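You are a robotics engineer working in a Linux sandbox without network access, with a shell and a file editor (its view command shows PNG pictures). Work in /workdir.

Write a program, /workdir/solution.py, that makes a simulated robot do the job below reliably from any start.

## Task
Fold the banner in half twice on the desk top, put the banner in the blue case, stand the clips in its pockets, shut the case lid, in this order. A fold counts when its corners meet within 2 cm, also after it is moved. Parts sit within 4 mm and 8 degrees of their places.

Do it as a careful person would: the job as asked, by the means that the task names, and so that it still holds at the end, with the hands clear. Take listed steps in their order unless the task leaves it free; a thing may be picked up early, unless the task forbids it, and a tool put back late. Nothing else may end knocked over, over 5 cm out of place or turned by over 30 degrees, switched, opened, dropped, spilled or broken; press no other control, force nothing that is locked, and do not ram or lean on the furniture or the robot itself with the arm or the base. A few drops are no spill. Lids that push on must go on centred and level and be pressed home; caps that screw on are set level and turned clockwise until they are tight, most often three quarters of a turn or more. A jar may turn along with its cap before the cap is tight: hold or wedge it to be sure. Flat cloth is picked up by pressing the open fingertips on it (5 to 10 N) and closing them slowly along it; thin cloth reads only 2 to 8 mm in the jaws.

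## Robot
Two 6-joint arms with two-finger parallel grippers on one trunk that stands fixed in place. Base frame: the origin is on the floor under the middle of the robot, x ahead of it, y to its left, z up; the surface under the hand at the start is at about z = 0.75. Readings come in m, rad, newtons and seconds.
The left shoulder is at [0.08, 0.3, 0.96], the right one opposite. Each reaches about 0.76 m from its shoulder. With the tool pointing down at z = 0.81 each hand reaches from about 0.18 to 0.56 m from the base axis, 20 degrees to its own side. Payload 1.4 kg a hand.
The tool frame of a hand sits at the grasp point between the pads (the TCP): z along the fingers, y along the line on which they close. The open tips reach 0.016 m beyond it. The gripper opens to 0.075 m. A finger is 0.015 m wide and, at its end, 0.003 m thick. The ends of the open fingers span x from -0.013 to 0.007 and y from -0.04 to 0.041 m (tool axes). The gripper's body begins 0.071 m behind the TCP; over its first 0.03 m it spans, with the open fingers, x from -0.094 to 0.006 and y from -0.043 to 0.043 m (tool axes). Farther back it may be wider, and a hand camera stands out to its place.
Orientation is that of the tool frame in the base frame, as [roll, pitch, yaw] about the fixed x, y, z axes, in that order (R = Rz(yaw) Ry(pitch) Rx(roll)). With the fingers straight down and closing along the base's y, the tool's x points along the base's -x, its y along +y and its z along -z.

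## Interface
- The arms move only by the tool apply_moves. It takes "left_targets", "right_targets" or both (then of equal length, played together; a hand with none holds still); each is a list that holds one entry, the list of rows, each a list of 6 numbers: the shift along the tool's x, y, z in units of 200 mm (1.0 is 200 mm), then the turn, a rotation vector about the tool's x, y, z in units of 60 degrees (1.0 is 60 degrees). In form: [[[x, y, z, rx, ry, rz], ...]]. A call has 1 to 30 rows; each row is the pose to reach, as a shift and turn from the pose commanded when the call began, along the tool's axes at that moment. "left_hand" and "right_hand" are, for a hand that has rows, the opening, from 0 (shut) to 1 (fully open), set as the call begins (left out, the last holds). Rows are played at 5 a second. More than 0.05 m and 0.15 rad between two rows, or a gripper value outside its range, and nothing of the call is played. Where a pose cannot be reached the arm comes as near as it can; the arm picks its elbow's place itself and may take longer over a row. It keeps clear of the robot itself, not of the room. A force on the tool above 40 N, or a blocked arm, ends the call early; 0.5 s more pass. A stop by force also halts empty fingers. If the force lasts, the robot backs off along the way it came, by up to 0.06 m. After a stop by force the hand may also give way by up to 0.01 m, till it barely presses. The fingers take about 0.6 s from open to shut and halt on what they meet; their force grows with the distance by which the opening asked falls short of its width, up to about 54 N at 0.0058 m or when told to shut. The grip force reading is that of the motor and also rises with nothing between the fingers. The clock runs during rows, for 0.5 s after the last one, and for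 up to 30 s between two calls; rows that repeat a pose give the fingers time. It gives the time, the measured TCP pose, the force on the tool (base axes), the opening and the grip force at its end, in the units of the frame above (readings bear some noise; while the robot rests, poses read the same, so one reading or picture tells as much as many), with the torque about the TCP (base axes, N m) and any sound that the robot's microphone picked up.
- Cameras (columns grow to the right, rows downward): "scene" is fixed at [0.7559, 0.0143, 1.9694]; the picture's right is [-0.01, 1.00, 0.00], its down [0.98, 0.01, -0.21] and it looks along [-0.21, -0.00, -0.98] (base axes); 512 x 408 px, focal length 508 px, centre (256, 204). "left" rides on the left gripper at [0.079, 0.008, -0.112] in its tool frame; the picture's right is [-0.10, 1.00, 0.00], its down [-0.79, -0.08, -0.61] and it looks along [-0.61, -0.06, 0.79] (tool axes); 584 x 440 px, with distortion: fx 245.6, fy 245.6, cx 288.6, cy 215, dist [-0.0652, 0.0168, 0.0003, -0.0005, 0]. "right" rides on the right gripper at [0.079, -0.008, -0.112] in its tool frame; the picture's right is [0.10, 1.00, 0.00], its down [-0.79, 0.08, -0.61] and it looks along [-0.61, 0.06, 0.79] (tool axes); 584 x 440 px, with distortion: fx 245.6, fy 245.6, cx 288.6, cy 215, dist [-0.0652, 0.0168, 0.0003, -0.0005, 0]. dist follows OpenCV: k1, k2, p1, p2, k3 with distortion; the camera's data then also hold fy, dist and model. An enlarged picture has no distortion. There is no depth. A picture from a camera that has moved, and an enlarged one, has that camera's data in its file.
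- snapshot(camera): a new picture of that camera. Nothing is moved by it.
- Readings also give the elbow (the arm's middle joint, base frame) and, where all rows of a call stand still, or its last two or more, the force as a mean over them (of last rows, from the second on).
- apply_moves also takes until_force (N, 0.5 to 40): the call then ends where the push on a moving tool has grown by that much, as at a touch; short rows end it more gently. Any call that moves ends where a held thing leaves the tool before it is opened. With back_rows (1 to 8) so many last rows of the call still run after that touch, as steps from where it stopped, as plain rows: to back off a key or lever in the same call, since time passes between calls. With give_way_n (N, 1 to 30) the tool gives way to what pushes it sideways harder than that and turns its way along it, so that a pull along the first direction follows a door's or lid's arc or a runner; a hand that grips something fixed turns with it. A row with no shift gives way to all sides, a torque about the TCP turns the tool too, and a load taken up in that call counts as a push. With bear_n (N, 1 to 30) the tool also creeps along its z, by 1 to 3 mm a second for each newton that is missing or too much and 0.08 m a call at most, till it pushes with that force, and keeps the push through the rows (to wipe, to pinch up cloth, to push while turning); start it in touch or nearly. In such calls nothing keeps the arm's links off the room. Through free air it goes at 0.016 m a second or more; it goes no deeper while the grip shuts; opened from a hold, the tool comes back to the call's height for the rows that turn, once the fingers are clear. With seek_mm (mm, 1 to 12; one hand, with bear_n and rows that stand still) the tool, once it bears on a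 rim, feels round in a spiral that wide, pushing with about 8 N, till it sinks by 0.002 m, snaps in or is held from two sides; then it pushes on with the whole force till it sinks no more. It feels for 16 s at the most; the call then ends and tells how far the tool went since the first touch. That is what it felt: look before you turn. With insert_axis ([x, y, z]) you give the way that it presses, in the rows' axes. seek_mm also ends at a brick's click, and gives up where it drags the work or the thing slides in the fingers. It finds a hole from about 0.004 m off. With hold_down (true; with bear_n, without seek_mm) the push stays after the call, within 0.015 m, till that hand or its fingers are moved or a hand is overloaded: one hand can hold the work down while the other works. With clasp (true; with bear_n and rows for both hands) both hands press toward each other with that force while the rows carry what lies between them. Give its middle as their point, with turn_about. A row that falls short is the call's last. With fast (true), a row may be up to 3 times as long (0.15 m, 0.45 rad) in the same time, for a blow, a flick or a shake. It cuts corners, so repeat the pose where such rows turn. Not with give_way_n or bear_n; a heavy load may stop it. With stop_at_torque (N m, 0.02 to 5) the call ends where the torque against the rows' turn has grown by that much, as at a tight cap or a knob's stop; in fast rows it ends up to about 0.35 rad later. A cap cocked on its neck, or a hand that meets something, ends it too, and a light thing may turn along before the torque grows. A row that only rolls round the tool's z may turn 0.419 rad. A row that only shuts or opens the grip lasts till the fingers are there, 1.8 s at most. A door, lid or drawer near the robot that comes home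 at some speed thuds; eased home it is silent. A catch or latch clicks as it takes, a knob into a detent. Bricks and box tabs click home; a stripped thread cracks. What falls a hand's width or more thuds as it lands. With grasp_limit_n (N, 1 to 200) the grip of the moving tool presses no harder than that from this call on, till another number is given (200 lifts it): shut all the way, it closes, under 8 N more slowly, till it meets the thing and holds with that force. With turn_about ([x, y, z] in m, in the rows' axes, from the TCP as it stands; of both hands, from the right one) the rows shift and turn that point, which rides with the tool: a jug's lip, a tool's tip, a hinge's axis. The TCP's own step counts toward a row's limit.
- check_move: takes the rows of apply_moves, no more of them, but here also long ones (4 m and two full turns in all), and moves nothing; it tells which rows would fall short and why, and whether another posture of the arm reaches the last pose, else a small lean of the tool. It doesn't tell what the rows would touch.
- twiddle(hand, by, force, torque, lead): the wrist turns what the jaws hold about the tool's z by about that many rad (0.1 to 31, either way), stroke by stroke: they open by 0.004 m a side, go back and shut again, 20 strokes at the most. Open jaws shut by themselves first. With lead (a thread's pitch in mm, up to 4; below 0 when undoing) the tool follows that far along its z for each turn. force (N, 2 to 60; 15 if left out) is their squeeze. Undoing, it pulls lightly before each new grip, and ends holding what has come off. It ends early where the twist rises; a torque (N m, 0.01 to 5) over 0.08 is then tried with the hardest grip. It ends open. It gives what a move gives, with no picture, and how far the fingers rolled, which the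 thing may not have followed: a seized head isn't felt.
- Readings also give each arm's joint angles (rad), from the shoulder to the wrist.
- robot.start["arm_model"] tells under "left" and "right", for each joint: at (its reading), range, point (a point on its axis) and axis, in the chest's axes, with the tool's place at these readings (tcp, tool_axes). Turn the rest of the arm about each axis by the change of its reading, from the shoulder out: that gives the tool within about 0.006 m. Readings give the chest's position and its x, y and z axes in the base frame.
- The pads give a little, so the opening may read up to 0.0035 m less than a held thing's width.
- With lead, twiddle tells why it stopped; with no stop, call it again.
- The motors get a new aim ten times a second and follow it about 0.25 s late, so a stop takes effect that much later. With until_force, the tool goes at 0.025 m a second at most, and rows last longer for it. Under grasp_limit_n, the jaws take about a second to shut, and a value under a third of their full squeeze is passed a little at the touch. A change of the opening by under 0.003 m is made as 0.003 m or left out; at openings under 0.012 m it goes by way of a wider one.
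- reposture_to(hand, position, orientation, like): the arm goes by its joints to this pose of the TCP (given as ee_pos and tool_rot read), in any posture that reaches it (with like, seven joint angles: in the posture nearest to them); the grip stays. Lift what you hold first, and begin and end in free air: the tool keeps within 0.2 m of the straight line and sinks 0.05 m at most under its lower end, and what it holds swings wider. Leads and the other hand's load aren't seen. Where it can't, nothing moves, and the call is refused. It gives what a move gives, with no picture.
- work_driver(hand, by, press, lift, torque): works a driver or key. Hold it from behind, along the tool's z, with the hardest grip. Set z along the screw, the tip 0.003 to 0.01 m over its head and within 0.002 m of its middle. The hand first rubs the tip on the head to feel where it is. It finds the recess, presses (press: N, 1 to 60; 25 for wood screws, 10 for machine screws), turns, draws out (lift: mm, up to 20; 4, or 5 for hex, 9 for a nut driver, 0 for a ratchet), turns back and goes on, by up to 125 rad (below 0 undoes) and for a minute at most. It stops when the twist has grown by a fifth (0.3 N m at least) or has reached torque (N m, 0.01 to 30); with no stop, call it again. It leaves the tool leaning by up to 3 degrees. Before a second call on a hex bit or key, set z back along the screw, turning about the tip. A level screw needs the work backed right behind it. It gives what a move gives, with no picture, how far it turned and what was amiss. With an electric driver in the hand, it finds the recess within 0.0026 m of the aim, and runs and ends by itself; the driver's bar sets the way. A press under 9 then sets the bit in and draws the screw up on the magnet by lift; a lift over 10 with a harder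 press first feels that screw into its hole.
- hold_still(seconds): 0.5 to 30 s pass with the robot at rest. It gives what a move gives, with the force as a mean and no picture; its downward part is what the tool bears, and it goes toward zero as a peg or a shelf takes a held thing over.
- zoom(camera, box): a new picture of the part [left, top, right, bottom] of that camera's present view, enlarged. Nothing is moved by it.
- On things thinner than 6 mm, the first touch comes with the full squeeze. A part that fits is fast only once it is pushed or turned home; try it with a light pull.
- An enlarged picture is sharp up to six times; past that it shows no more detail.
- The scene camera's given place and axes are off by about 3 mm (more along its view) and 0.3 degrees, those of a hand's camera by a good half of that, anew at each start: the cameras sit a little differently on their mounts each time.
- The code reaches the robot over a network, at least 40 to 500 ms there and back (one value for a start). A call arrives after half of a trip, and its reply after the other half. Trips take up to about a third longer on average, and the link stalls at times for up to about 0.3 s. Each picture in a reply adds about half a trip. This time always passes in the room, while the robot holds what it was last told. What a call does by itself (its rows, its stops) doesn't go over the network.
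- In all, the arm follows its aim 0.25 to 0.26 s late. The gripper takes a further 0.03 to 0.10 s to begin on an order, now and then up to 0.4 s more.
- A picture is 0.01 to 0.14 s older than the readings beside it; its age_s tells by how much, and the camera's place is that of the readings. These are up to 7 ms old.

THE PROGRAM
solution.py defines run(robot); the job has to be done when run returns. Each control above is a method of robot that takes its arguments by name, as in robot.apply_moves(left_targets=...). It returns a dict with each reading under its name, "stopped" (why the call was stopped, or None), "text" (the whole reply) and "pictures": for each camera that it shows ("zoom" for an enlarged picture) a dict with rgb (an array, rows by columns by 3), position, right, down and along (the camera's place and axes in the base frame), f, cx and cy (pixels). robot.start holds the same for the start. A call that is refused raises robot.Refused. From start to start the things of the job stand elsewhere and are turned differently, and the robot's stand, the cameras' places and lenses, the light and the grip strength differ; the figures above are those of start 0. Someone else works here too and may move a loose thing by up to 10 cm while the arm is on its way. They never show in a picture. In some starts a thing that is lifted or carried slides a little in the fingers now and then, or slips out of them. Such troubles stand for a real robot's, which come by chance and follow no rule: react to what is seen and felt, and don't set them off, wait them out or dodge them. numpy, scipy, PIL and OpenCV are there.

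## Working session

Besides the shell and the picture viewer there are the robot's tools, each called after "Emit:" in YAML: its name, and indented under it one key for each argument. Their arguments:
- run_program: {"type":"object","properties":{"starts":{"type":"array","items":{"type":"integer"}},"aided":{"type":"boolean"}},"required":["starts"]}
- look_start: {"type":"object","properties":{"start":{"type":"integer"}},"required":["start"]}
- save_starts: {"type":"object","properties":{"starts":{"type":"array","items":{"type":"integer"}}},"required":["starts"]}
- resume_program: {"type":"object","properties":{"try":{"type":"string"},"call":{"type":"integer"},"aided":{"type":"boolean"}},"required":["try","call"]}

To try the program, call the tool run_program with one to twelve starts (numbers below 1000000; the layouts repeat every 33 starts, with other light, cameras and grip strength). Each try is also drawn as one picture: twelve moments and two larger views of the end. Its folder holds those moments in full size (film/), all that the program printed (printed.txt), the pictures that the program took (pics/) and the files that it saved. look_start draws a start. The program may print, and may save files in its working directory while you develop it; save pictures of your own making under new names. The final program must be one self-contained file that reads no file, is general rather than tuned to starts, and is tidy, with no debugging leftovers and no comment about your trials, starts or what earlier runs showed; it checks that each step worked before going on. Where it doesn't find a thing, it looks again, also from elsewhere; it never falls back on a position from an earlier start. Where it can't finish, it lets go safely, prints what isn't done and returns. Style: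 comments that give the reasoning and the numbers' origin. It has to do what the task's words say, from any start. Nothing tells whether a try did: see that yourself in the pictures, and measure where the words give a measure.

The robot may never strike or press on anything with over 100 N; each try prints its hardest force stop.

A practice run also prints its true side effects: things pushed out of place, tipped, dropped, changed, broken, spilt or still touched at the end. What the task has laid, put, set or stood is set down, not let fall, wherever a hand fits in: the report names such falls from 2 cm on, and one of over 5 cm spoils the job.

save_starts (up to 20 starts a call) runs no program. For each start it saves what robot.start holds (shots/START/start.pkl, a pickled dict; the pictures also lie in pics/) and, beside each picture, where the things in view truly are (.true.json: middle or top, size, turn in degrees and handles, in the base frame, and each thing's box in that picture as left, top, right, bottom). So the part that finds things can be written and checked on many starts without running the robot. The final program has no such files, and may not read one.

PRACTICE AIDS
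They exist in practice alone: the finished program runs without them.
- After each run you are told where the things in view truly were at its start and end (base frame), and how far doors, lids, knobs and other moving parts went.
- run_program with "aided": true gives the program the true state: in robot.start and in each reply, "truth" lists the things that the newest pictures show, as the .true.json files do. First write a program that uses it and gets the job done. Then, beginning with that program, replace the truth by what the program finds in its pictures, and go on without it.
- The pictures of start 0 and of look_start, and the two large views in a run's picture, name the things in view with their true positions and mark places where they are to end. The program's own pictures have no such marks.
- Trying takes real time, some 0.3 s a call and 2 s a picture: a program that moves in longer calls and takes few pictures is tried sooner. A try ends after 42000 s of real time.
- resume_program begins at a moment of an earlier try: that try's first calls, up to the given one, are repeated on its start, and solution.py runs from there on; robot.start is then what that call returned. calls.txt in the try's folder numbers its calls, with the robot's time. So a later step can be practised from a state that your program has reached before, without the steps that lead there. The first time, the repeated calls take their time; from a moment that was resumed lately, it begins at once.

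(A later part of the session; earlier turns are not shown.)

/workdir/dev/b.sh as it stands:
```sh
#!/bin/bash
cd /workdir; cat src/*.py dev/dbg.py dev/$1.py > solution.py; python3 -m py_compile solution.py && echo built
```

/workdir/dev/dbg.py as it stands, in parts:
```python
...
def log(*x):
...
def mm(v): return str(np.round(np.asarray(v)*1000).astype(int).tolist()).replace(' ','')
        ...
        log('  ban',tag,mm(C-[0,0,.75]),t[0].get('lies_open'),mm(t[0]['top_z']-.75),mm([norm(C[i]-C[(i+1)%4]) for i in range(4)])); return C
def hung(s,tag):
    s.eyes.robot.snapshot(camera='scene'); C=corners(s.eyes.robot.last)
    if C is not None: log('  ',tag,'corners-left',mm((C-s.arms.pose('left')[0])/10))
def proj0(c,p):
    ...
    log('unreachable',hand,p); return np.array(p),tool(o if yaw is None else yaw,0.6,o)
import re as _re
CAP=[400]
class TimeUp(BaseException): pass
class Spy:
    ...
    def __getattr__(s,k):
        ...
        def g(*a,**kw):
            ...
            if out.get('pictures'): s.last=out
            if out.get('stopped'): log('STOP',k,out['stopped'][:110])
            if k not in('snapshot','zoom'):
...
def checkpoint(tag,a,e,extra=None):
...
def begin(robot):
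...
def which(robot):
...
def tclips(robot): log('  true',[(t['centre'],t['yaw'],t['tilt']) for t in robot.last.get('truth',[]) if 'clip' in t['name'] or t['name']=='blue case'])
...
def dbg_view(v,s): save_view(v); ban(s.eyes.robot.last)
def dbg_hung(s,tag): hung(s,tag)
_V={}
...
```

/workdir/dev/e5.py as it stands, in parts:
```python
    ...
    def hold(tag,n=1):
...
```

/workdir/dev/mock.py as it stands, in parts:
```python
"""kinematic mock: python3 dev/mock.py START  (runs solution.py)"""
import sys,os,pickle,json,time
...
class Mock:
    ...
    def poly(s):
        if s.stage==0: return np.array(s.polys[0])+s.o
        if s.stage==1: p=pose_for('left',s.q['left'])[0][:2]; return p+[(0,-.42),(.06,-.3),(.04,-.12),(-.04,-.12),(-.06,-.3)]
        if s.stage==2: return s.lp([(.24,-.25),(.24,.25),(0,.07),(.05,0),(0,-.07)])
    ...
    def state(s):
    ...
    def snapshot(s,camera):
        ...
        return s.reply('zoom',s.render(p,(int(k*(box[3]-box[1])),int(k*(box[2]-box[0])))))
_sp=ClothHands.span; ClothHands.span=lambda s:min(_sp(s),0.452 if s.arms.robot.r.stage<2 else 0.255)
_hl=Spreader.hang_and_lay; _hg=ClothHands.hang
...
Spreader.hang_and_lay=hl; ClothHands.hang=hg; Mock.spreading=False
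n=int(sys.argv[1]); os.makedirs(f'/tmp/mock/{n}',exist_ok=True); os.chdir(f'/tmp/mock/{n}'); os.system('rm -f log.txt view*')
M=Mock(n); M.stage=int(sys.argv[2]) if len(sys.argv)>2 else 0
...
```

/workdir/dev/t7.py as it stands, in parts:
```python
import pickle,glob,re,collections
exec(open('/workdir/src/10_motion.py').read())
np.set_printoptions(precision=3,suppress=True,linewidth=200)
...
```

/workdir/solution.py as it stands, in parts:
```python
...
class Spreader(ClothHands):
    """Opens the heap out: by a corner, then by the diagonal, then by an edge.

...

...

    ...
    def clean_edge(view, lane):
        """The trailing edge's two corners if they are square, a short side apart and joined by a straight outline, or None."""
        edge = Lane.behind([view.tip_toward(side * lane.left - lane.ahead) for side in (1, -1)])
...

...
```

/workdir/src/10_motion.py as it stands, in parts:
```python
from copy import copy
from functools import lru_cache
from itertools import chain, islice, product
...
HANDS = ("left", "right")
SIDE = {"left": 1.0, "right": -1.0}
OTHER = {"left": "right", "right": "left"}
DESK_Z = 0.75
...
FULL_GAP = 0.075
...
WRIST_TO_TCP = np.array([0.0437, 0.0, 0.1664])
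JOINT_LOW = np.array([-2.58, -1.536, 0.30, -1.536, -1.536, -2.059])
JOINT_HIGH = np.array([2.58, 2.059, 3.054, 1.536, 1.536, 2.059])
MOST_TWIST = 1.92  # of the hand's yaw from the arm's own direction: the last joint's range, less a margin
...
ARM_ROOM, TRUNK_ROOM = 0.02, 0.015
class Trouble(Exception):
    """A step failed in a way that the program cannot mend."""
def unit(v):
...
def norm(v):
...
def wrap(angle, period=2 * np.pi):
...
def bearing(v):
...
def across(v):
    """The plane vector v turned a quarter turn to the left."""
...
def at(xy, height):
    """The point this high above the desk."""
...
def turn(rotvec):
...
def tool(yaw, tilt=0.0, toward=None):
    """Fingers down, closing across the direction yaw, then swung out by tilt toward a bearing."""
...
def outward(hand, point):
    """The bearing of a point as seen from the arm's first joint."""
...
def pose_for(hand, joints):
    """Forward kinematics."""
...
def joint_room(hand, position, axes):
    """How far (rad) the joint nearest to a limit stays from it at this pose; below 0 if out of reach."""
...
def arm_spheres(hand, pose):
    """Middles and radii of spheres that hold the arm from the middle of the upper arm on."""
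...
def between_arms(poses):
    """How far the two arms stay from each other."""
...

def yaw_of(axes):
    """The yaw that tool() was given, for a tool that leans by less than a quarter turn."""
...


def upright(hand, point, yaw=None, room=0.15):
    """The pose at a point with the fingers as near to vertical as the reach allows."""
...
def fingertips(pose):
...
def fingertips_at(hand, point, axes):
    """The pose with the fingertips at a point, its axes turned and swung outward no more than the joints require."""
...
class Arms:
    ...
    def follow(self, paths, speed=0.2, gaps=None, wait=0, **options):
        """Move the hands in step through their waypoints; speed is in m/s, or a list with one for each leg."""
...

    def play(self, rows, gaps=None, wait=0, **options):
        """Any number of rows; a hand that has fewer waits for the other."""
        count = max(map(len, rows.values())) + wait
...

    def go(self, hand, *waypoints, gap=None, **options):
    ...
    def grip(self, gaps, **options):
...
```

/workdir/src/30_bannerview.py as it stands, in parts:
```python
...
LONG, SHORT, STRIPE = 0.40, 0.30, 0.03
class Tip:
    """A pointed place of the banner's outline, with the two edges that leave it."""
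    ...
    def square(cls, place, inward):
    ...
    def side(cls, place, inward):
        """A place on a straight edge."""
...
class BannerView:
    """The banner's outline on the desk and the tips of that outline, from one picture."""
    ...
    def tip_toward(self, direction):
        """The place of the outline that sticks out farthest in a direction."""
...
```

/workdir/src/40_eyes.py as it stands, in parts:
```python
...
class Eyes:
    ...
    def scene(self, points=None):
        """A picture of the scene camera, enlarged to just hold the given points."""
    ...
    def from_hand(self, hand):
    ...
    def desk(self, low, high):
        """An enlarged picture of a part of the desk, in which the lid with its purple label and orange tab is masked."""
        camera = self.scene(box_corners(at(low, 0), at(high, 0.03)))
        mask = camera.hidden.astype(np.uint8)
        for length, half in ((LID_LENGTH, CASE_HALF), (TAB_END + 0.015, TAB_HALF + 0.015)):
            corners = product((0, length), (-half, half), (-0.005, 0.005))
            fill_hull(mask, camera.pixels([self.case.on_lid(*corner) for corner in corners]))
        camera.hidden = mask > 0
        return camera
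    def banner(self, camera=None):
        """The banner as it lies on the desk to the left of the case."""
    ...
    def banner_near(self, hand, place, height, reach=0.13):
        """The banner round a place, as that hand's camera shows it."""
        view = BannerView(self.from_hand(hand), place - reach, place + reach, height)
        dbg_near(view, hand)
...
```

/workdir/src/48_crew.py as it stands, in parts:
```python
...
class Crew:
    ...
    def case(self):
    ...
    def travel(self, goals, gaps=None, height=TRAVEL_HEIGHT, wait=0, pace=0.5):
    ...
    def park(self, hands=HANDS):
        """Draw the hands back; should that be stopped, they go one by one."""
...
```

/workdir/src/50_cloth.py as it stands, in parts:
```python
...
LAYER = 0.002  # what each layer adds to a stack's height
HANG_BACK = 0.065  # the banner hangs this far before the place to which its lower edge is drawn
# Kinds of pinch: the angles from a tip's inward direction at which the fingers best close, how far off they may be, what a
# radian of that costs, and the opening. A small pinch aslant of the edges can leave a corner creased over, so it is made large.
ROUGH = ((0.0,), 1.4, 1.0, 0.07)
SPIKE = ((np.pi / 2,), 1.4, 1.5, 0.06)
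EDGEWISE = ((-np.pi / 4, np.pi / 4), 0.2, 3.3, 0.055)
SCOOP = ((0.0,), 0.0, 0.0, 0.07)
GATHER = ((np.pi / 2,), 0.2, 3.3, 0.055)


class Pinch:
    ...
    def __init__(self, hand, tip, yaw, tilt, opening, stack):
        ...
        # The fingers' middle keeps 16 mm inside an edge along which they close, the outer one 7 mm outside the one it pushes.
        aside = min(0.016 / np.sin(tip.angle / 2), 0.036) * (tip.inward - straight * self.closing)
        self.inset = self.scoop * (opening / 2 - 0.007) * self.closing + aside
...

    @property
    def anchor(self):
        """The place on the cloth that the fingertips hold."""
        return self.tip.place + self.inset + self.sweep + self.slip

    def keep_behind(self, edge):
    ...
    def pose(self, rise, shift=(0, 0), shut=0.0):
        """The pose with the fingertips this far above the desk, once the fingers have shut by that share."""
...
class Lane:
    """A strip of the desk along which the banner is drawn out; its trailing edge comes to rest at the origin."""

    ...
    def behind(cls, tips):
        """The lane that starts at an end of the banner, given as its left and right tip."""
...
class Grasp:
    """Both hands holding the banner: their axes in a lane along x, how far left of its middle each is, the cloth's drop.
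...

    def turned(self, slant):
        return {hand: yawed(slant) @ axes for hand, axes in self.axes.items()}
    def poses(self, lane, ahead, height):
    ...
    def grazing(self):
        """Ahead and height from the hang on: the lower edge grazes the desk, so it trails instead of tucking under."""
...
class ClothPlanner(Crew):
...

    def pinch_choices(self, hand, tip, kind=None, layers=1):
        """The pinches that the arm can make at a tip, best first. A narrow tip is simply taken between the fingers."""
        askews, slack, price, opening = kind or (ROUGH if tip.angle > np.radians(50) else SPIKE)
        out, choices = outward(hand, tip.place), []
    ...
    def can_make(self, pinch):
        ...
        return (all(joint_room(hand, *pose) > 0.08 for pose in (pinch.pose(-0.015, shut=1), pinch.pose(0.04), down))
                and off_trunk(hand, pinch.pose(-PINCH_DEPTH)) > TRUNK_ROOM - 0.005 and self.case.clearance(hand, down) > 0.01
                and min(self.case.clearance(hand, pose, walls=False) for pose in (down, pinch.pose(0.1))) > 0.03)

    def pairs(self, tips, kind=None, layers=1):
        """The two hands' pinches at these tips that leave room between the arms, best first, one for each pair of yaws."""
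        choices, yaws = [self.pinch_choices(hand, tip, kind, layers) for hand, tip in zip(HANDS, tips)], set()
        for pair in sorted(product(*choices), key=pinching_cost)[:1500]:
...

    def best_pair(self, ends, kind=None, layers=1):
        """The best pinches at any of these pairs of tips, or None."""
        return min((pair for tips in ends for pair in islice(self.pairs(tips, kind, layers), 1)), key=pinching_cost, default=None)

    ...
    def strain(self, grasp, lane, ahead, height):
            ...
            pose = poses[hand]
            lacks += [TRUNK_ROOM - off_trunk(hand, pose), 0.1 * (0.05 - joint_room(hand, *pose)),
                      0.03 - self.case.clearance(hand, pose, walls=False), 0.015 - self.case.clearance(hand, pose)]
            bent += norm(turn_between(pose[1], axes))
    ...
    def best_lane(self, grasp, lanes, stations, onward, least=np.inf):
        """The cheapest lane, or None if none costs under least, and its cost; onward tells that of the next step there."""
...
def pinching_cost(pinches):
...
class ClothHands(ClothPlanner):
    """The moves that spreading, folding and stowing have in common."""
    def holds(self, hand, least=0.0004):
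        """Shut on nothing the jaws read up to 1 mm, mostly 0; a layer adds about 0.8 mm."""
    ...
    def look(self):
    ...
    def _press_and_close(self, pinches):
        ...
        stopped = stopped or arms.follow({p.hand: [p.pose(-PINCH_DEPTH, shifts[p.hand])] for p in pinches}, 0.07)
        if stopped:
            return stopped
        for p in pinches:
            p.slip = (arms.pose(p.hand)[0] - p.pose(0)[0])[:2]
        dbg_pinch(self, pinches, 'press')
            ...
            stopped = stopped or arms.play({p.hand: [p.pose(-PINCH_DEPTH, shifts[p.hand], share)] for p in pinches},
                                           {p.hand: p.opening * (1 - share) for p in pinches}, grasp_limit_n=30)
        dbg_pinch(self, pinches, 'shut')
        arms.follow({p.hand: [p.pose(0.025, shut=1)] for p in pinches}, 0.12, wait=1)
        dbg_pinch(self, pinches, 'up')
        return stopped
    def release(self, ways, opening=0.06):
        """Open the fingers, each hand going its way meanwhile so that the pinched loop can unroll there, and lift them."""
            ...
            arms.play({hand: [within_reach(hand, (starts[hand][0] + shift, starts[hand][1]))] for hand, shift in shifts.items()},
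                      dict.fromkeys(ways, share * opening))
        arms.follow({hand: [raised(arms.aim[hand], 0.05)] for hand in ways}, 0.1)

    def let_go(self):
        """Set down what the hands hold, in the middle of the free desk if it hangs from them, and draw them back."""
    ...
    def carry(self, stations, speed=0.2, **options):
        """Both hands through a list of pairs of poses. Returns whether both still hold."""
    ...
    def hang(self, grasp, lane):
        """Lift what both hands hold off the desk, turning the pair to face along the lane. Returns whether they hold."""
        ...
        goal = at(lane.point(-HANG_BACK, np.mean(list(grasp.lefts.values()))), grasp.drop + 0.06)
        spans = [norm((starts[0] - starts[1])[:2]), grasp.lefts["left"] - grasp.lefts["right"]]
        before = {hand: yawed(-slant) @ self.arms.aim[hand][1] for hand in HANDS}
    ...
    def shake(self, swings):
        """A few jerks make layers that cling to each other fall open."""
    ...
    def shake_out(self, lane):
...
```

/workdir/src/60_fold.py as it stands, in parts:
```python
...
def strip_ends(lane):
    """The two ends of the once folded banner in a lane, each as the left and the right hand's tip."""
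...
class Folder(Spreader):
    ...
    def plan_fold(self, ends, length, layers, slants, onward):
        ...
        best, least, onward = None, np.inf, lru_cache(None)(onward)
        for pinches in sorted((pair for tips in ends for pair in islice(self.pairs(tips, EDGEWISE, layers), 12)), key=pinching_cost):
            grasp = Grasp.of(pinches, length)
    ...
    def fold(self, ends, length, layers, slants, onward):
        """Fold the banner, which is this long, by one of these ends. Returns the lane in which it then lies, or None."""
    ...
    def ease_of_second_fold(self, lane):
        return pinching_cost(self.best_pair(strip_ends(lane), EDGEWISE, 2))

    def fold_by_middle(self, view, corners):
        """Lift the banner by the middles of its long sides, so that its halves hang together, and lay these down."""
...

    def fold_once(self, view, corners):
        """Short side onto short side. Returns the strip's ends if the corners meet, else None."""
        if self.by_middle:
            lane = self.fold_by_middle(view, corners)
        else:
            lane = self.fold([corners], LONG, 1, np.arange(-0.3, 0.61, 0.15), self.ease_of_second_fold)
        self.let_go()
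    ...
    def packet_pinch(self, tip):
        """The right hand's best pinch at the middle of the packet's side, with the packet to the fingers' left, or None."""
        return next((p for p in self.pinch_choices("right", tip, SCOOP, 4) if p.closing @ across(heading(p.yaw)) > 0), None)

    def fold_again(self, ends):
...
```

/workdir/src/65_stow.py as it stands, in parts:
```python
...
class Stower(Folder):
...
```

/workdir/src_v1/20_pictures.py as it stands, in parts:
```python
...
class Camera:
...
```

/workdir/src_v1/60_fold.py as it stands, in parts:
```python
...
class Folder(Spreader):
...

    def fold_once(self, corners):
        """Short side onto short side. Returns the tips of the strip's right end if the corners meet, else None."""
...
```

```bash
cd /workdir && cp -r src src_v2 && python3 - <<'P'
import re
def sub(f,a,b,n=1):
    s=open(f).read(); assert s.count(a)>=1,(f,a); open(f,'w').write(s.replace(a,b) if n==0 else s.replace(a,b,n))
m='src/10_motion.py'
sub(m,'''JOINT_LOW = np.array([-2.58, -1.536, 0.30, -1.536, -1.536, -2.059])
''','''# The elbow is kept bent: stretched, its friction would read as a force of 40 N on the tool.
JOINT_LOW = np.array([-2.58, -1.536, 0.58, -1.536, -1.536, -2.059])
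''')
sub(m,'''def yaw_of(axes):''','''def off_desk(hand, pose):
    """How far the gripper's body and the camera stay above the desk."""
    middles, radii = arm_spheres(hand, pose)
    return float((middles[:, 2] - radii)[radii >= 0.025].min() - DESK_Z)


def yaw_of(axes):''')
sub(m,'''    def play(self, rows, gaps=None, wait=0, **options):
        """Any number of rows; a hand that has fewer waits for the other."""''','''    def play(self, rows, gaps=None, wait=0, despite=("arm was blocked",), **options):
        """Any number of rows; a hand that has fewer waits for the other.

        A stop for one of the reasons in despite, which a sticking joint can also set off, is passed over once.
        """''')
sub(m,'''            if stopped:
                return stopped
        return None
''','''            row = re.search(r"in row (\\d+)", stopped or "")
            if row and any(reason in stopped for reason in despite):
                rest = {hand: poses[min(first + int(row[1]), len(poses)) - 1:] for hand, poses in steps.items()}
                return self.play(rest, gaps, despite=(), **options)
            if stopped:
                return stopped
        return None
''')
sub(m,'from copy import copy\n','import re\nfrom copy import copy\n')

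e='src/40_eyes.py'
sub(e,'''        """An enlarged picture of a part of the desk, in which the lid with its purple label and orange tab is masked."""
        camera = self.scene(box_corners(at(low, 0), at(high, 0.03)))
        mask''','''        """An enlarged picture of a part of the desk."""
        return self.without_lid(self.scene(box_corners(at(low, 0), at(high, 0.03))))

    def without_lid(self, camera):
        """The picture with the lid masked, whose purple label and orange tab are like banner and clips."""
        mask''')
sub(e,'''            corners = product((0, length), (-half, half), (-0.005, 0.005))
            fill_hull(mask, camera.pixels([self.case.on_lid(*corner) for corner in corners]))
''','''            spots = product(np.linspace(0, length, 7), np.linspace(-half, half, 7), (-0.005, 0.005))
            points = np.array([self.case.on_lid(*spot) for spot in spots])
            in_view = (points - camera.position) @ camera.axes[:, 2] > 0.35 * np.linalg.norm(points - camera.position, axis=1)
            if in_view.any():
                fill_hull(mask, camera.pixels(points[in_view]))
''')
sub(e,'view = BannerView(self.from_hand(hand), place - reach','view = BannerView(self.without_lid(self.from_hand(hand)), place - reach')

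c='src/50_cloth.py'
sub(c,'''# Kinds of pinch: the angles from a tip's inward direction at which the fingers best close, how far off they may be, what a
# radian of that costs, and the opening. A small pinch aslant of the edges can leave a corner creased over, so it is made large.
ROUGH = ((0.0,), 1.4, 1.0, 0.07)
SPIKE = ((np.pi / 2,), 1.4, 1.5, 0.06)
EDGEWISE = ((-np.pi / 4, np.pi / 4), 0.2, 3.3, 0.055)
SCOOP = ((0.0,), 0.0, 0.0, 0.07)
GATHER = ((np.pi / 2,), 0.2, 3.3, 0.055)
''','''# Kinds of pinch: the angles from a tip's inward direction at which the fingers best close, how far off they may be, and what
# a radian of that costs.
ROUGH = ((0.0,), 1.4, 1.0)
SPIKE = ((np.pi / 2,), 1.4, 1.5)
EDGEWISE = ((-np.pi / 4, np.pi / 4), 0.2, 3.3)
SCOOP = ((0.0,), 0.0, 0.0)
# Openings: a small pinch takes no other layer of a heap along, a larger one more surely raises a loop from flat cloth.
ON_HEAP, ON_TIP, ON_FLAT, ON_PACKET = 0.04, 0.048, 0.055, 0.07
''')
sub(c,'min(0.016 / np.sin(tip.angle / 2), 0.036)','min(0.016 / np.sin(tip.angle / 2), 0.024)')
sub(c,'''    def pinch_choices(self, hand, tip, kind=None, layers=1):''','''    def pinch_choices(self, hand, tip, opening, kind=None, layers=1):''')
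sub(c,'askews, slack, price, opening = kind','askews, slack, price = kind')
sub(c,'''self.case.clearance(hand, down) > 0.01
''','''self.case.clearance(hand, down) > 0.01
                and off_desk(hand, down) > 0.008
''')
sub(c,'''    def pairs(self, tips, kind=None, layers=1):''','''    def pairs(self, tips, *how):''')
sub(c,'self.pinch_choices(hand, tip, kind, layers) for','self.pinch_choices(hand, tip, *how) for')
sub(c,'def best_pair(self, ends, kind=None, layers=1):','def best_pair(self, ends, *how):')
sub(c,'islice(self.pairs(tips, kind, layers), 1)','islice(self.pairs(tips, *how), 1)')
sub(c,'''0.1 * (0.05 - joint_room(hand, *pose)),
''','''0.012 - off_desk(hand, pose), 0.1 * (0.05 - joint_room(hand, *pose)),
''')
sub(c,'''{p.hand: p.opening * (1 - share) for p in pinches}, grasp_limit_n=30)
''','''{p.hand: p.opening * (1 - share) for p in pinches}, grasp_limit_n=30)
            # Cloth that shifts between closing fingers is reported as lost; whether it is shows in the end.
            stopped = None if "left the tool" in (stopped or "") else stopped
''')
sub(c,'''        arms.follow({p.hand: [p.pose(0.025, shut=1)] for p in pinches}, 0.12, wait=1)
''','''        arms.follow({p.hand: [p.pose(0.025, shut=1)] for p in pinches}, 0.12, {p.hand: 0 for p in pinches}, wait=1,
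                    despite=("left the tool", "arm was blocked"))
''')
sub(c,'''dict.fromkeys(ways, share * opening))
''','''dict.fromkeys(ways, share * opening), despite=("left the tool", "arm was blocked"))
''')
f='src/60_fold.py'
s=open(f).read()
s=re.sub(r'    def fold_by_middle.*?(?=    def rectangle)','',s,flags=re.S)
s=s.replace('''        if self.by_middle:
            lane = self.fold_by_middle(view, corners)
        else:
            lane = self.fold(''','''        lane = self.fold(''')
s=s.replace('self.pairs(tips, EDGEWISE, layers)','self.pairs(tips, ON_FLAT, EDGEWISE, layers)').replace('strip_ends(lane), EDGEWISE, 2','strip_ends(lane), ON_FLAT, EDGEWISE, 2').replace('tip, SCOOP, 4','tip, ON_PACKET, SCOOP, 4')
open(f,'w').write(s)
P
cat > src/55_spread.py <<'P'
# ---------------------------------------------------------------------------------------------
# Spreading the banner out
# ---------------------------------------------------------------------------------------------

DIAGONAL = np.hypot(LONG, SHORT)
GRIP_INSET = 0.03  # a roughly pinched corner is held about this far in
DROPS = {SHORT: LONG - GRIP_INSET, LONG: SHORT - GRIP_INSET, DIAGONAL: LONG * SHORT / DIAGONAL}
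APEX_ASIDE = (LONG**2 - SHORT**2) / (2 * DIAGONAL)  # of the free corners from the diagonal's middle


def length_held(span):
    """Which of the banner's lengths lies between hands that have it taut this far apart."""
    return min(DROPS, key=lambda length: abs(length - 2 * GRIP_INSET - span))


def trailing_corner(lane, span):
    """Where the corner comes to rest that is a short side from the right hand's, when the banner is laid by a longer length."""
    return lane.corner(0, -APEX_ASIDE if length_held(span) == DIAGONAL else -LONG / 2)


class Spreader(ClothHands):
    """Opens the heap out: by a corner, then by the diagonal, then by a short side.

    Each time the banner is hung and laid down again, the part that hung lowest trails behind, smooth and easy to take.
    """

    def take_any(self, view):
        """Pinch the tip that is most like a corner. Returns the hand that holds it, or None."""
        def unlikeness(tip):
            return tip.angle - 5 * norm(tip.place - view.middle)

        tips = sorted(view.tips, key=unlikeness)[:4] + [view.tip_toward([-1, side]) for side in (-1, 0, 1)]
        choices = [choice for tip, hand in product(tips, HANDS) for choice in self.pinch_choices(hand, tip, ON_HEAP)[:1]]
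        # A tip that has been tried in vain gives way to another.
        pinch = min(choices, default=None, key=lambda choice: unlikeness(choice.tip) + 0.3 * choice.cost + 0.3 * (choice.hand == "right")
                    + sum(norm(choice.tip.place - place) < 0.03 for place in self.tried))
        if pinch is None:
            raise Trouble("the banner is out of reach")
        self.tried.append(pinch.tip.place)
        return pinch.hand if self.pinch([pinch]) else None

    def take_trailing(self, hand, expected, height):
        """Look from above for the tip that trails about there, and pinch it while the other hand keeps its hold."""
        arms, other = self.arms, self.arms.aim[OTHER[hand]]
        above = at(np.maximum(expected.place, [0.31, -1]), height)
        hovers = [upright(hand, above, outward(hand, above) + twist) for twist in (0, 0.4, -0.4, 0.8, -0.8)]
        hover = max(hovers, key=lambda pose: round(min(between_arms({hand: pose, OTHER[hand]: other}), 2 * ARM_ROOM), 2))
        if self.travel({hand: hover}, {hand: FULL_GAP}, 0.12, wait=2):
            return False
        view = self.eyes.banner_near(hand, expected.place, LAYER, 0.22)
        dbg_view(view, self)
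        tip = view.found and view.tip_toward(-expected.inward)
        if not (tip and view.seen[tip.index]):
            view = self.eyes.banner()
            dbg_view(view, self)
            tip = view.found and view.tip_toward(-expected.inward)
        if not tip:
            return False
        log('trailing', hand[0], 'exp', mm(expected.place), 'off', mm(tip.place - expected.place), 'from holder', mm(norm(tip.place - other[0][:2])))
        choices = [choice for choice in self.pinch_choices(hand, tip, ON_TIP)[:40] if all(
            between_arms({hand: choice.pose(rise), OTHER[hand]: other}) > ARM_ROOM for rise in (0, 0.1))]
        return bool(choices) and self.pinch(choices[:1])

    def take_tail(self, holder):
        """Hung by any point, the banner's lowest point is a corner: lay that down sideways for the other hand to take."""
        arms, way = self.arms, np.array([0.0, SIDE[holder]])
        # Clear of the case, and where one hand can hold it high and the other reach it.
        beside = self.case.place[1]
        y = max(beside + 0.19, -0.13) if holder == "left" else np.clip(beside + 0.4, 0.03, 0.22)
        place = np.array([max(self.edge + 0.12, 0.36), y])

        def station(point, height, lean=0.0):
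            # Leaning the way it goes, the hand leaves room over the tail.
            axes = turn(np.append(across(way), 0) * lean) @ tool(outward(holder, point))
            return fingertips_at(holder, at(point, height), axes)

        midway = (fingertips(arms.aim[holder])[:2] + place + 0.1 * way) / 2
        if arms.go(holder, station(midway, 0.3), station(place, 0.52), speed=0.3, wait=2):
            return False
        if not self.shake({holder: np.append(0.05 * way, -0.06)}):
            return False
        dbg_hung(self, 'single', holder)
        path = [station(place + along * way, height, lean) for along, height, lean in ((0.1, 0.42, 0), (0.26, 0.28, 0.3), (0.38, 0.2, 0.6))]
        if arms.go(holder, *path, speed=0.3) or not self.holds(holder):
            return False
        return self.take_trailing(OTHER[holder], Tip.square(place + 0.04 * way, way), 0.2)

    def take_diagonal(self, view):
        """Each hand in turn takes the lowest corner, till the two hold opposite ones. Returns the grasp, or None."""
        holder = self.take_any(view)
        for least in (0.41, 0.41, 0.39, 0.0):
            grasp = holder and self.take_tail(holder) and self.stretch(DIAGONAL)
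            if not grasp or grasp.span > least:
                return grasp
            self.arms.grip({holder: 0.05})
            self.park([holder])
            holder = OTHER[holder]

    def stretch(self, least):
        """Lift the banner with both hands and draw it taut; least is the shortest length that they should hold.

        Returns the grasp, or None.
        """
        arms = self.arms
        slant = bearing(arms.aim["left"][0] - arms.aim["right"][0]) - np.pi / 2
        # Hands that point nearly along their arms take least room; a twisted grip does no harm at this stage.
        axes = {hand: tool(np.clip(wrap(yaw_of(arms.aim[hand][1]) - slant) + 0.4 * SIDE[hand], -0.7, 0.7) - 0.4 * SIDE[hand])
                for hand in HANDS}

        def grasp(span, held):
            return Grasp(axes, {hand: SIDE[hand] * span / 2 for hand in HANDS}, DROPS[held])

        span = max(least - 0.17, 0.17)
        lane = Lane([max(self.edge + 0.07, 0.3), max(self.case.place[1] + 0.37, 0.0)], 0.0)
        if not self.hang(grasp(span, least), lane):
            return None
        # The arms are soft: where the hands no longer follow, the cloth is taut.
        lags = []
        while span < DIAGONAL and span - self.span() < 0.022:
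            span += 0.025
            if not self.carry([grasp(span, least).poses(lane, -HANG_BACK, DROPS[least] + 0.06)], 0.1):
                return None
            lags.append(span - self.span())
        span = self.span() - 0.008
        log('taut', mm(span), 'lags', mm(lags)); dbg_hung(self, 'taut')
        taut = grasp(span, length_held(span))
        return taut if self.carry([taut.poses(lane, -HANG_BACK, taut.drop + 0.07)]) else None

    def lay(self, grasp):
        """Shake the banner and lay it down away from the robot. Returns the lane, or None."""
        def onward(lane):
            if length_held(grasp.span) == SHORT:
                return pinching_cost(self.best_pair([[lane.corner(0, side * SHORT / 2) for side in (1, -1)]], ON_FLAT, EDGEWISE))
            return pinching_cost(self.pinch_choices("left", trailing_corner(lane, grasp.span), ON_TIP)[:1])

        far = min(grasp.drop, 0.26)
        stations = grasp.grazing() + [(far, max(grasp.drop - far - 0.01, 0.02)), (far, 0.012)]
        lanes = self.lanes(length_held(grasp.span), far, np.arange(-0.3, 0.5, 0.15))
        lane, cost = self.best_lane(grasp, lanes, [stations[-1], stations[0]], onward)
        log('lane', mm(lane.origin), round(lane.slant, 2), 'cost', round(cost, 1))
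        if not (self.carry([grasp.poses(lane, -HANG_BACK, grasp.drop + 0.07)]) and self.shake_out(lane)):
            return None
        dbg_hung(self, 'shaken')
        return lane if self.carry([grasp.poses(lane, *station) for station in stations], 0.17) else None

    def lay_by_short_side(self, grasp):
        """The right hand keeps its corner and the left takes the one next to it. Returns the lane, or None."""
        for _ in range(3):
            lane = grasp and self.lay(grasp)
            if not lane:
                break
            if length_held(grasp.span) == SHORT:
                self.release(dict.fromkeys(HANDS, 0.6 * lane.ahead), 0.05)
                return lane
            self.release({"left": 0.6 * lane.ahead}, 0.05)
            corner = Tip.square(trailing_corner(lane, grasp.span).place, unit(lane.ahead + 0.5 * lane.left))
            grasp = self.take_trailing("left", corner, 0.17) and self.stretch(SHORT)
        return None

    @staticmethod
    def clean_edge(view, lane):
        """The trailing edge's two corners if they are square, a short side apart and joined by a straight outline, or None."""
        edge = Lane.behind([view.tip_toward(side * lane.left - lane.ahead) for side in (1, -1)])
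        corners = [view.corner(edge.corner(0, side * SHORT / 2), 0.03) for side in (1, -1)]
        if None in corners:
            return None
        bends = np.abs((view.stretch(corners[0].index, corners[1].index) - corners[0].place) @ edge.ahead).max()
        off = norm(corners[0].place - corners[1].place) - SHORT
        log('edge', mm(corners[0].place), mm(corners[1].place), 'off', mm(off), 'bends', mm(bends), 'missing', mm([c.missing for c in corners]))
        return corners if -0.025 < off < 0.012 and bends < 0.015 and max(corner.missing for corner in corners) < 0.009 else None

    def spread(self, rounds, make_room):
        """Returns the two near corners once a short side lies smooth there, or None."""
        lane, repeats, self.tried = None, 0, []
        for done in range(rounds + 1):
            if lane is None:
                make_room()
            view, pair = self.look(), None
            corners = lane and self.clean_edge(view, lane)
            if corners or done == rounds:
                return corners
            if lane and repeats < 2:
                near = [view.tip_toward(0.5 * side * lane.left - lane.ahead) for side in (1, -1)]
                pair = self.best_pair([near], ON_TIP) if 0.22 < norm(near[0].place - near[1].place) < 0.43 else None
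            repeats = repeats + 1 if pair else 0
            log('ROUND', 'edge' if pair else 'diagonal')
            lane = self.lay_by_short_side((self.pinch(pair) and self.stretch(SHORT)) if pair else self.take_diagonal(view)) or None
            self.let_go()
P
python3 - <<'P'
def sub(f,a,b,n=1):
    s=open(f).read(); assert s.count(a)>=1,(f,a); open(f,'w').write(s.replace(a,b) if n==0 else s.replace(a,b,n))
sub('src/50_cloth.py','''    def turned(self, slant):''','''    @property
    def span(self):
        return self.lefts["left"] - self.lefts["right"]

    def turned(self, slant):''')
sub('src/50_cloth.py','grasp.lefts["left"] - grasp.lefts["right"]]','grasp.span]')
sub('src/60_fold.py','def fold_once(self, view, corners):','def fold_once(self, corners):')
sub('dev/dbg.py','''def hung(s,tag):
    s.eyes.robot.snapshot(camera='scene'); C=corners(s.eyes.robot.last)
    if C is not None: log('  ',tag,'corners-left',mm((C-s.arms.pose('left')[0])/10))''','''def hung(s,tag,hand='left'):
    s.eyes.robot.snapshot(camera='scene'); C=corners(s.eyes.robot.last)
    if C is not None and tag in('single','taut'): log('  ',tag,[mm(np.linalg.norm(C-fingertips(s.arms.pose(h)),axis=1)/10) for h in ([hand] if tag=='single' else HANDS)])
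    elif C is not None: log('  ',tag,mm((C-s.arms.pose(hand)[0])/10),mm([norm(C[i]-C[(i+1)%4]) for i in range(4)]))''')
sub('dev/dbg.py',"def dbg_hung(s,tag): hung(s,tag)","def dbg_hung(s,*a): hung(s,*a)")
sub('dev/dbg.py',"""log('STOP',k,out['stopped'][:110])""","""log('STOP',out['stopped'].split(';')[0].replace('stopped in ','').replace('the force on the tool passed its limit at','FORCE')[:70],*([] if 'left the tool' in out['stopped'] else [(out[h+'_ee_pos'],out[h+'_force'],np.round(out[h+'_joint angles'],2).tolist(),len(kw.get(h+'_targets',[[]])[0]),np.round(kw.get(h+'_targets',[[[0]]])[0][-1],2).tolist()) for h in HANDS if h+' hand' in out['stopped']]))""")
sub('dev/mock.py',"if s.stage==1: p=pose_for('left',s.q['left'])[0][:2]; return p+[(0,-.42),(.06,-.3),(.04,-.12),(-.04,-.12),(-.06,-.3)]","if s.stage==1: return pose_for(s.holder,s.q[s.holder])[0][:2]+SIDE[s.holder]*np.array([(0,-.36),(.06,-.26),(.04,-.12),(-.04,-.12),(-.06,-.26)])")
s=open('dev/mock.py').read()
a=s.index('_sp=ClothHands.span'); b=s.index('n=int(sys.argv[1])')
s=s[:a]+'''_sp=ClothHands.span; ClothHands.span=lambda s:min(_sp(s),(0.35 if M.tails<2 else 0.452) if M.stage<2 else 0.255)
_ly=Spreader.lay; _hg=ClothHands.hang; _tt=Spreader.take_tail
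def ly(s,grasp):
    r=_ly(s,grasp)
    if r: M.lane=r; M.stage+=1; log('MOCK stage',M.stage,'lane',mm(M.lane.origin-M.o),round(M.lane.slant,2))
    return r
def hg(s,grasp,lane):
    r=_hg(s,grasp,lane)
    if M.stage>=3: M.lane=lane; M.stage+=1; log('MOCK stage',M.stage,'lane',mm(M.lane.origin-M.o),round(M.lane.slant,2))
    return r
def tt(s,h): M.holder=h; M.tails+=1; return _tt(s,h)
Spreader.lay=ly; ClothHands.hang=hg; Spreader.take_tail=tt; Mock.tails=0; Mock.holder='left'
'''+s[b:]
open('dev/mock.py','w').write(s)
P
cat > dev/e19.py <<'P'
def main(robot):
    CAP[0]=470
    n=which(robot); a,e=begin(robot)
    clips,cloth=ClipHands(a,e),Stower(a,e)
    cloth.variant=n%2
    for attempt in range(3):
        flat=cloth.spread(5,clips.clear_lane)
        if not flat: break
        checkpoint('flat',a,e)
        ends=cloth.fold_once(flat)
        packet=ends and cloth.fold_again(ends)
        if packet:
            ok=cloth.stow(*packet); log('STOW RESULT',ok)
            if a.state['time']<340:
                CAP[0]=a.state['time']+250; cloth.let_go(); clips.stand_clips(); tclips(robot); checkpoint('clips',a,e); LidHand(a,e).shut_lid(); log('ALL DONE')
            break
        if a.state['time']>360: break
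    cloth.let_go()
P
dev/b.sh e19; (CLOTH=1 python3 dev/mock.py 13 > /tmp/m13.txt 2>&1 &  CLOTH=1 python3 dev/mock.py 16 > /tmp/m16.txt 2>&1; wait); for n in 13 16; do grep -vE "cal |case |  ban|single|taut \[|shaken|hang \[|corner|down|open|checkpoint" /tmp/m$n.txt | cut -c1-150; done
```

```text
built
[23.3|4] ROUND diagonal
[32.4|5] pinch l [383,354] ang 26 yaw -3 tilt 0.0 askew 90  press 0,-0,-18 shut 0,-0,-18 up -0,2,23 gap 0.002
[46.6|6] trailing r exp [380,115] off [-4,-12] from holder 359
[56.7|6] pinch r [376,103] ang 63 yaw 168 tilt 0.0 askew 11  press 0,-0,-17 shut 23,-1,-19 up 23,-0,22 gap 0.002
[63.2|6] taut 342 lags [5,30]
[79.5|7] trailing l exp [380,180] off [0,9] from holder 358
[88.2|7] pinch l [380,189] ang 63 yaw 1 tilt 0.0 askew 0  press 0,0,-18 shut 23,-1,-19 up 23,-1,23 gap 0.002
[97.3|7] taut 444 lags [2,2,2,2,3,28]
[98.6|8] lane [330,333] 0.0 cost 9.0
[103.8|8] MOCK near lid right 0.008 [0.561 0.104 0.783]
[103.8|8] MOCK near lid right 0.008 [0.562 0.105 0.779]
[103.8|8] MOCK near lid right 0.008 [0.562 0.105 0.778]
[108.1|8] MOCK stage 2 lane [70,448] 0.0
[113.7|8] trailing l exp [330,263] off [2,0] from holder 279
[123.2|8] pinch l [332,263] ang 94 yaw -82 tilt 0.0 askew 0  press 0,-0,-18 shut 22,0,-19 up 22,0,23 gap 0.002
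[131.4|9] taut 247 lags [1,0,0,15,40]
[132.7|9] lane [330,323] 0.0 cost 3.4
[143.0|9] MOCK stage 3 lane [70,438] 0.0
[150.6|10] edge [330,474] [330,173] off 0 bends 1 missing [2,0]
[150.6|22] plan ([('[330,474]', 0, 0), ('[330,173]', 90, 0.45)], '[330,263]', np.float64(0.0)) 11.4
[161.7|23] pinch l [330,473] ang 90 yaw -0 tilt 0.0 askew 45  press -0,0,-18 shut 28,-2,-21 up 28,-1,23 gap 0.002
[161.7|23] pinch r [330,173] ang 90 yaw 90 tilt 0.5 askew 45  press 0,0,-17 shut 26,0,-18 up 26,-1,22 gap 0.002
[165.6|23] MOCK stage 4 lane [70,378] 0.0
[177.9|25]   tips [('[[18,102,11]]', '[2,0]', 0, 0.01), ('[[48,-134,8]]', '[0,0]', 90, 0.45)]
[185.1|26] rectangle -0.0 [('[-2,151]', '2'), ('[-1,-150]', '1'), ('[200,151]', '1'), ('[202,-149]', '2')]
[185.1|26] FOLD1 true 0 top-bottom l,r ['[0,0,0]', '[0,0,0]'] [[0,-150,0],[0,-150,0],[-2,150,0],[-2,150,0]]
[185.1|27] plan None inf
[185.1|27] ROUND diagonal
[195.0|28] pinch l [330,113] ang 82 yaw -41 tilt 0.0 askew 0  press 0,-0,-18 shut 19,1,-19 up 19,1,23 gap 0.002
[209.0|29] trailing r exp [380,115] off [150,-2] from holder 381
[217.7|29] pinch r [530,113] ang 88 yaw 32 tilt 0.6 askew 11  press -0,-0,-16 shut 23,0,-18 up 23,1,21 gap 0.002
[221.0|30] MOCK stage 5 lane [70,370] 0.0
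[221.0|30] taut 247 lags []
[239.1|31] trailing l exp [380,180] off [101,175] from holder 534
[248.0|31] pinch l [481,355] ang 84 yaw -43 tilt 0.0 askew 0  press -0,0,-18 shut 24,-2,-21 up 24,-2,23 gap 0.002
[251.7|31] MOCK stage 7 lane [70,370] 0.0
[251.7|31] taut 247 lags []
[296.0|33] ROUND diagonal
[296.0|33] Traceback (most recent call last):
  File "<string>", line 2394, in run
  File "<string>", line 2505, in main
  File "<string>", line 1766, in spread
  File "<string>", line 1669, in take_diagonal
  File "<string>", line 1617, in take_any
Trouble: the banner is out of reach


[22.3|4] ROUND diagonal
[32.6|6] pinch l [382,-45] ang 28 yaw -5 tilt 0.1 askew 90  press 0,0,-17 shut 0,0,-17 up -1,-1,22 gap 0.002
[45.6|6] trailing r exp [380,-90] off [2,-10] from holder 359
[54.5|6] pinch r [381,-100] ang 62 yaw 0 tilt 0.0 askew 0  press 0,-0,-18 shut 23,1,-19 up 23,1,23 gap 0.002
[59.4|6] taut 342 lags [5,30]
[77.1|7] trailing l exp [380,-10] off [-2,10] from holder 359
[86.2|7] pinch l [378,0] ang 64 yaw -0 tilt 0.0 askew 0  press 0,0,-17 shut 23,-0,-19 up 23,-1,22 gap 0.002
[94.5|7] taut 444 lags [2,2,2,2,3,28]
[95.8|8] lane [367,-100] 0.15 cost 2.7
[105.7|8] MOCK stage 2 lane [107,415] 0.15
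[111.3|8] trailing l exp [378,-169] off [1,0] from holder 277
[120.6|8] pinch l [379,-169] ang 88 yaw -72 tilt 0.5 askew 0  press 0,-0,-17 shut 23,0,-18 up 23,1,22 gap 0.002
[129.4|9] taut 247 lags [3,2,3,15,40]
[130.7|10] lane [330,43] 0.0 cost 1.3
[141.0|10] MOCK stage 3 lane [70,558] 0.0
[147.4|10] edge [329,193] [330,-108] off 1 bends 2 missing [2,1]
[147.4|24] plan ([('[329,193]', 0, 0), ('[330,-108]', 90, 0)], '[415,-43]', np.float64(0.6)) 1.6
[158.1|24] pinch l [330,193] ang 90 yaw 0 tilt 0.0 askew 45  press -0,0,-18 shut 27,-1,-19 up 27,-2,23 gap 0.002
[158.1|25] pinch r [330,-107] ang 90 yaw 90 tilt 0.0 askew 45  press 0,0,-18 shut 26,-0,-19 up 26,-1,23 gap 0.002
[162.0|25] MOCK stage 4 lane [155,472] 0.6
[175.0|25]   tips [('[[16,102,9]]', '[0,0]', 0, 0.0), ('[[48,-133,8]]', '[0,0]', 90, 0.0)]
[182.8|26] rectangle 0.59 [('[-2,150]', '1'), ('[-1,-151]', '1'), ('[199,151]', '1'), ('[201,-150]', '2')]
[182.8|26] FOLD1 true 0 top-bottom l,r ['[0,0,0]', '[0,0,0]'] [[0,-151,0],[0,-151,0],[-2,150,0],[-2,150,0]]
[182.8|28] plan ([('[496,194]', -56, 0), ('[330,81]', 34, 0.45)], '[330,-36]', np.float64(0.0)) 1.3
[194.1|29] pinch l [495,194] ang 90 yaw -56 tilt 0.0 askew 45  press -0,0,-17 shut 28,-1,-21 up 28,-1,22 gap 0.002
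[194.1|29] pinch r [329,80] ang 90 yaw 34 tilt 0.5 askew 45  press -0,0,-17 shut 28,-2,-22 up 28,-1,22 gap 0.002
[197.8|29] MOCK stage 5 lane [70,479] 0.0
[206.7|31]   tips [('[[16,53,12]]', '[0,0]', -1, 0.0), ('[[49,-84,14]]', '[1,0]', 90, 0.45)]
[214.1|32] rectangle -0.0 [('[-1,100]', '1'), ('[-1,-101]', '2'), ('[149,101]', '1'), ('[151,-101]', '1')]
[214.1|32] FOLD2 true 0 [[0,-101,0],[0,-101,0],[0,-101,0],[0,-101,0]]
[214.1|32] STOW [404,-137] 203 -0.0 0
[223.8|32] pinch r [404,-137] ang 180 yaw -0 tilt 0.0 askew 0  press 0,-0,-18 shut 35,0,-19 up 34,1,22 gap 0.002
[223.8|32]    lifted [[23,-112,-25],[23,-112,-25],[23,-112,-25],[23,-112,-25]] [0,0,0,0]
[229.9|33]    over [[23,-112,-25],[23,-112,-25],[23,-112,-25],[23,-112,-25]] [0,0,0,0]
[232.8|33]    over [[23,-112,-25],[23,-112,-25],[23,-112,-25],[23,-112,-25]] [0,0,0,0]
[234.9|35]   tips [('[[161,501,234]]', None, 52, 0.0), ('[[467,-555,19]]', None, -1, 0.32)]
[240.5|36] STOWED x [-44,107] y [-98,102]
[240.5|36] FOLD3 true 0 [[391,-615,0],[391,-615,0],[391,-615,0],[391,-615,0]]
[240.5|36] STOW RESULT True
[240.5|36]   true [([0.374, 0.218, 0.75], 79, 0), ([0.294, 0.238, 0.75], 21, 0), ([0.278, 0.095, 0.75], -92, 0), ([0.437, 0.115, 0.75], 17, 0)]
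[240.5|36] ALL DONE
```

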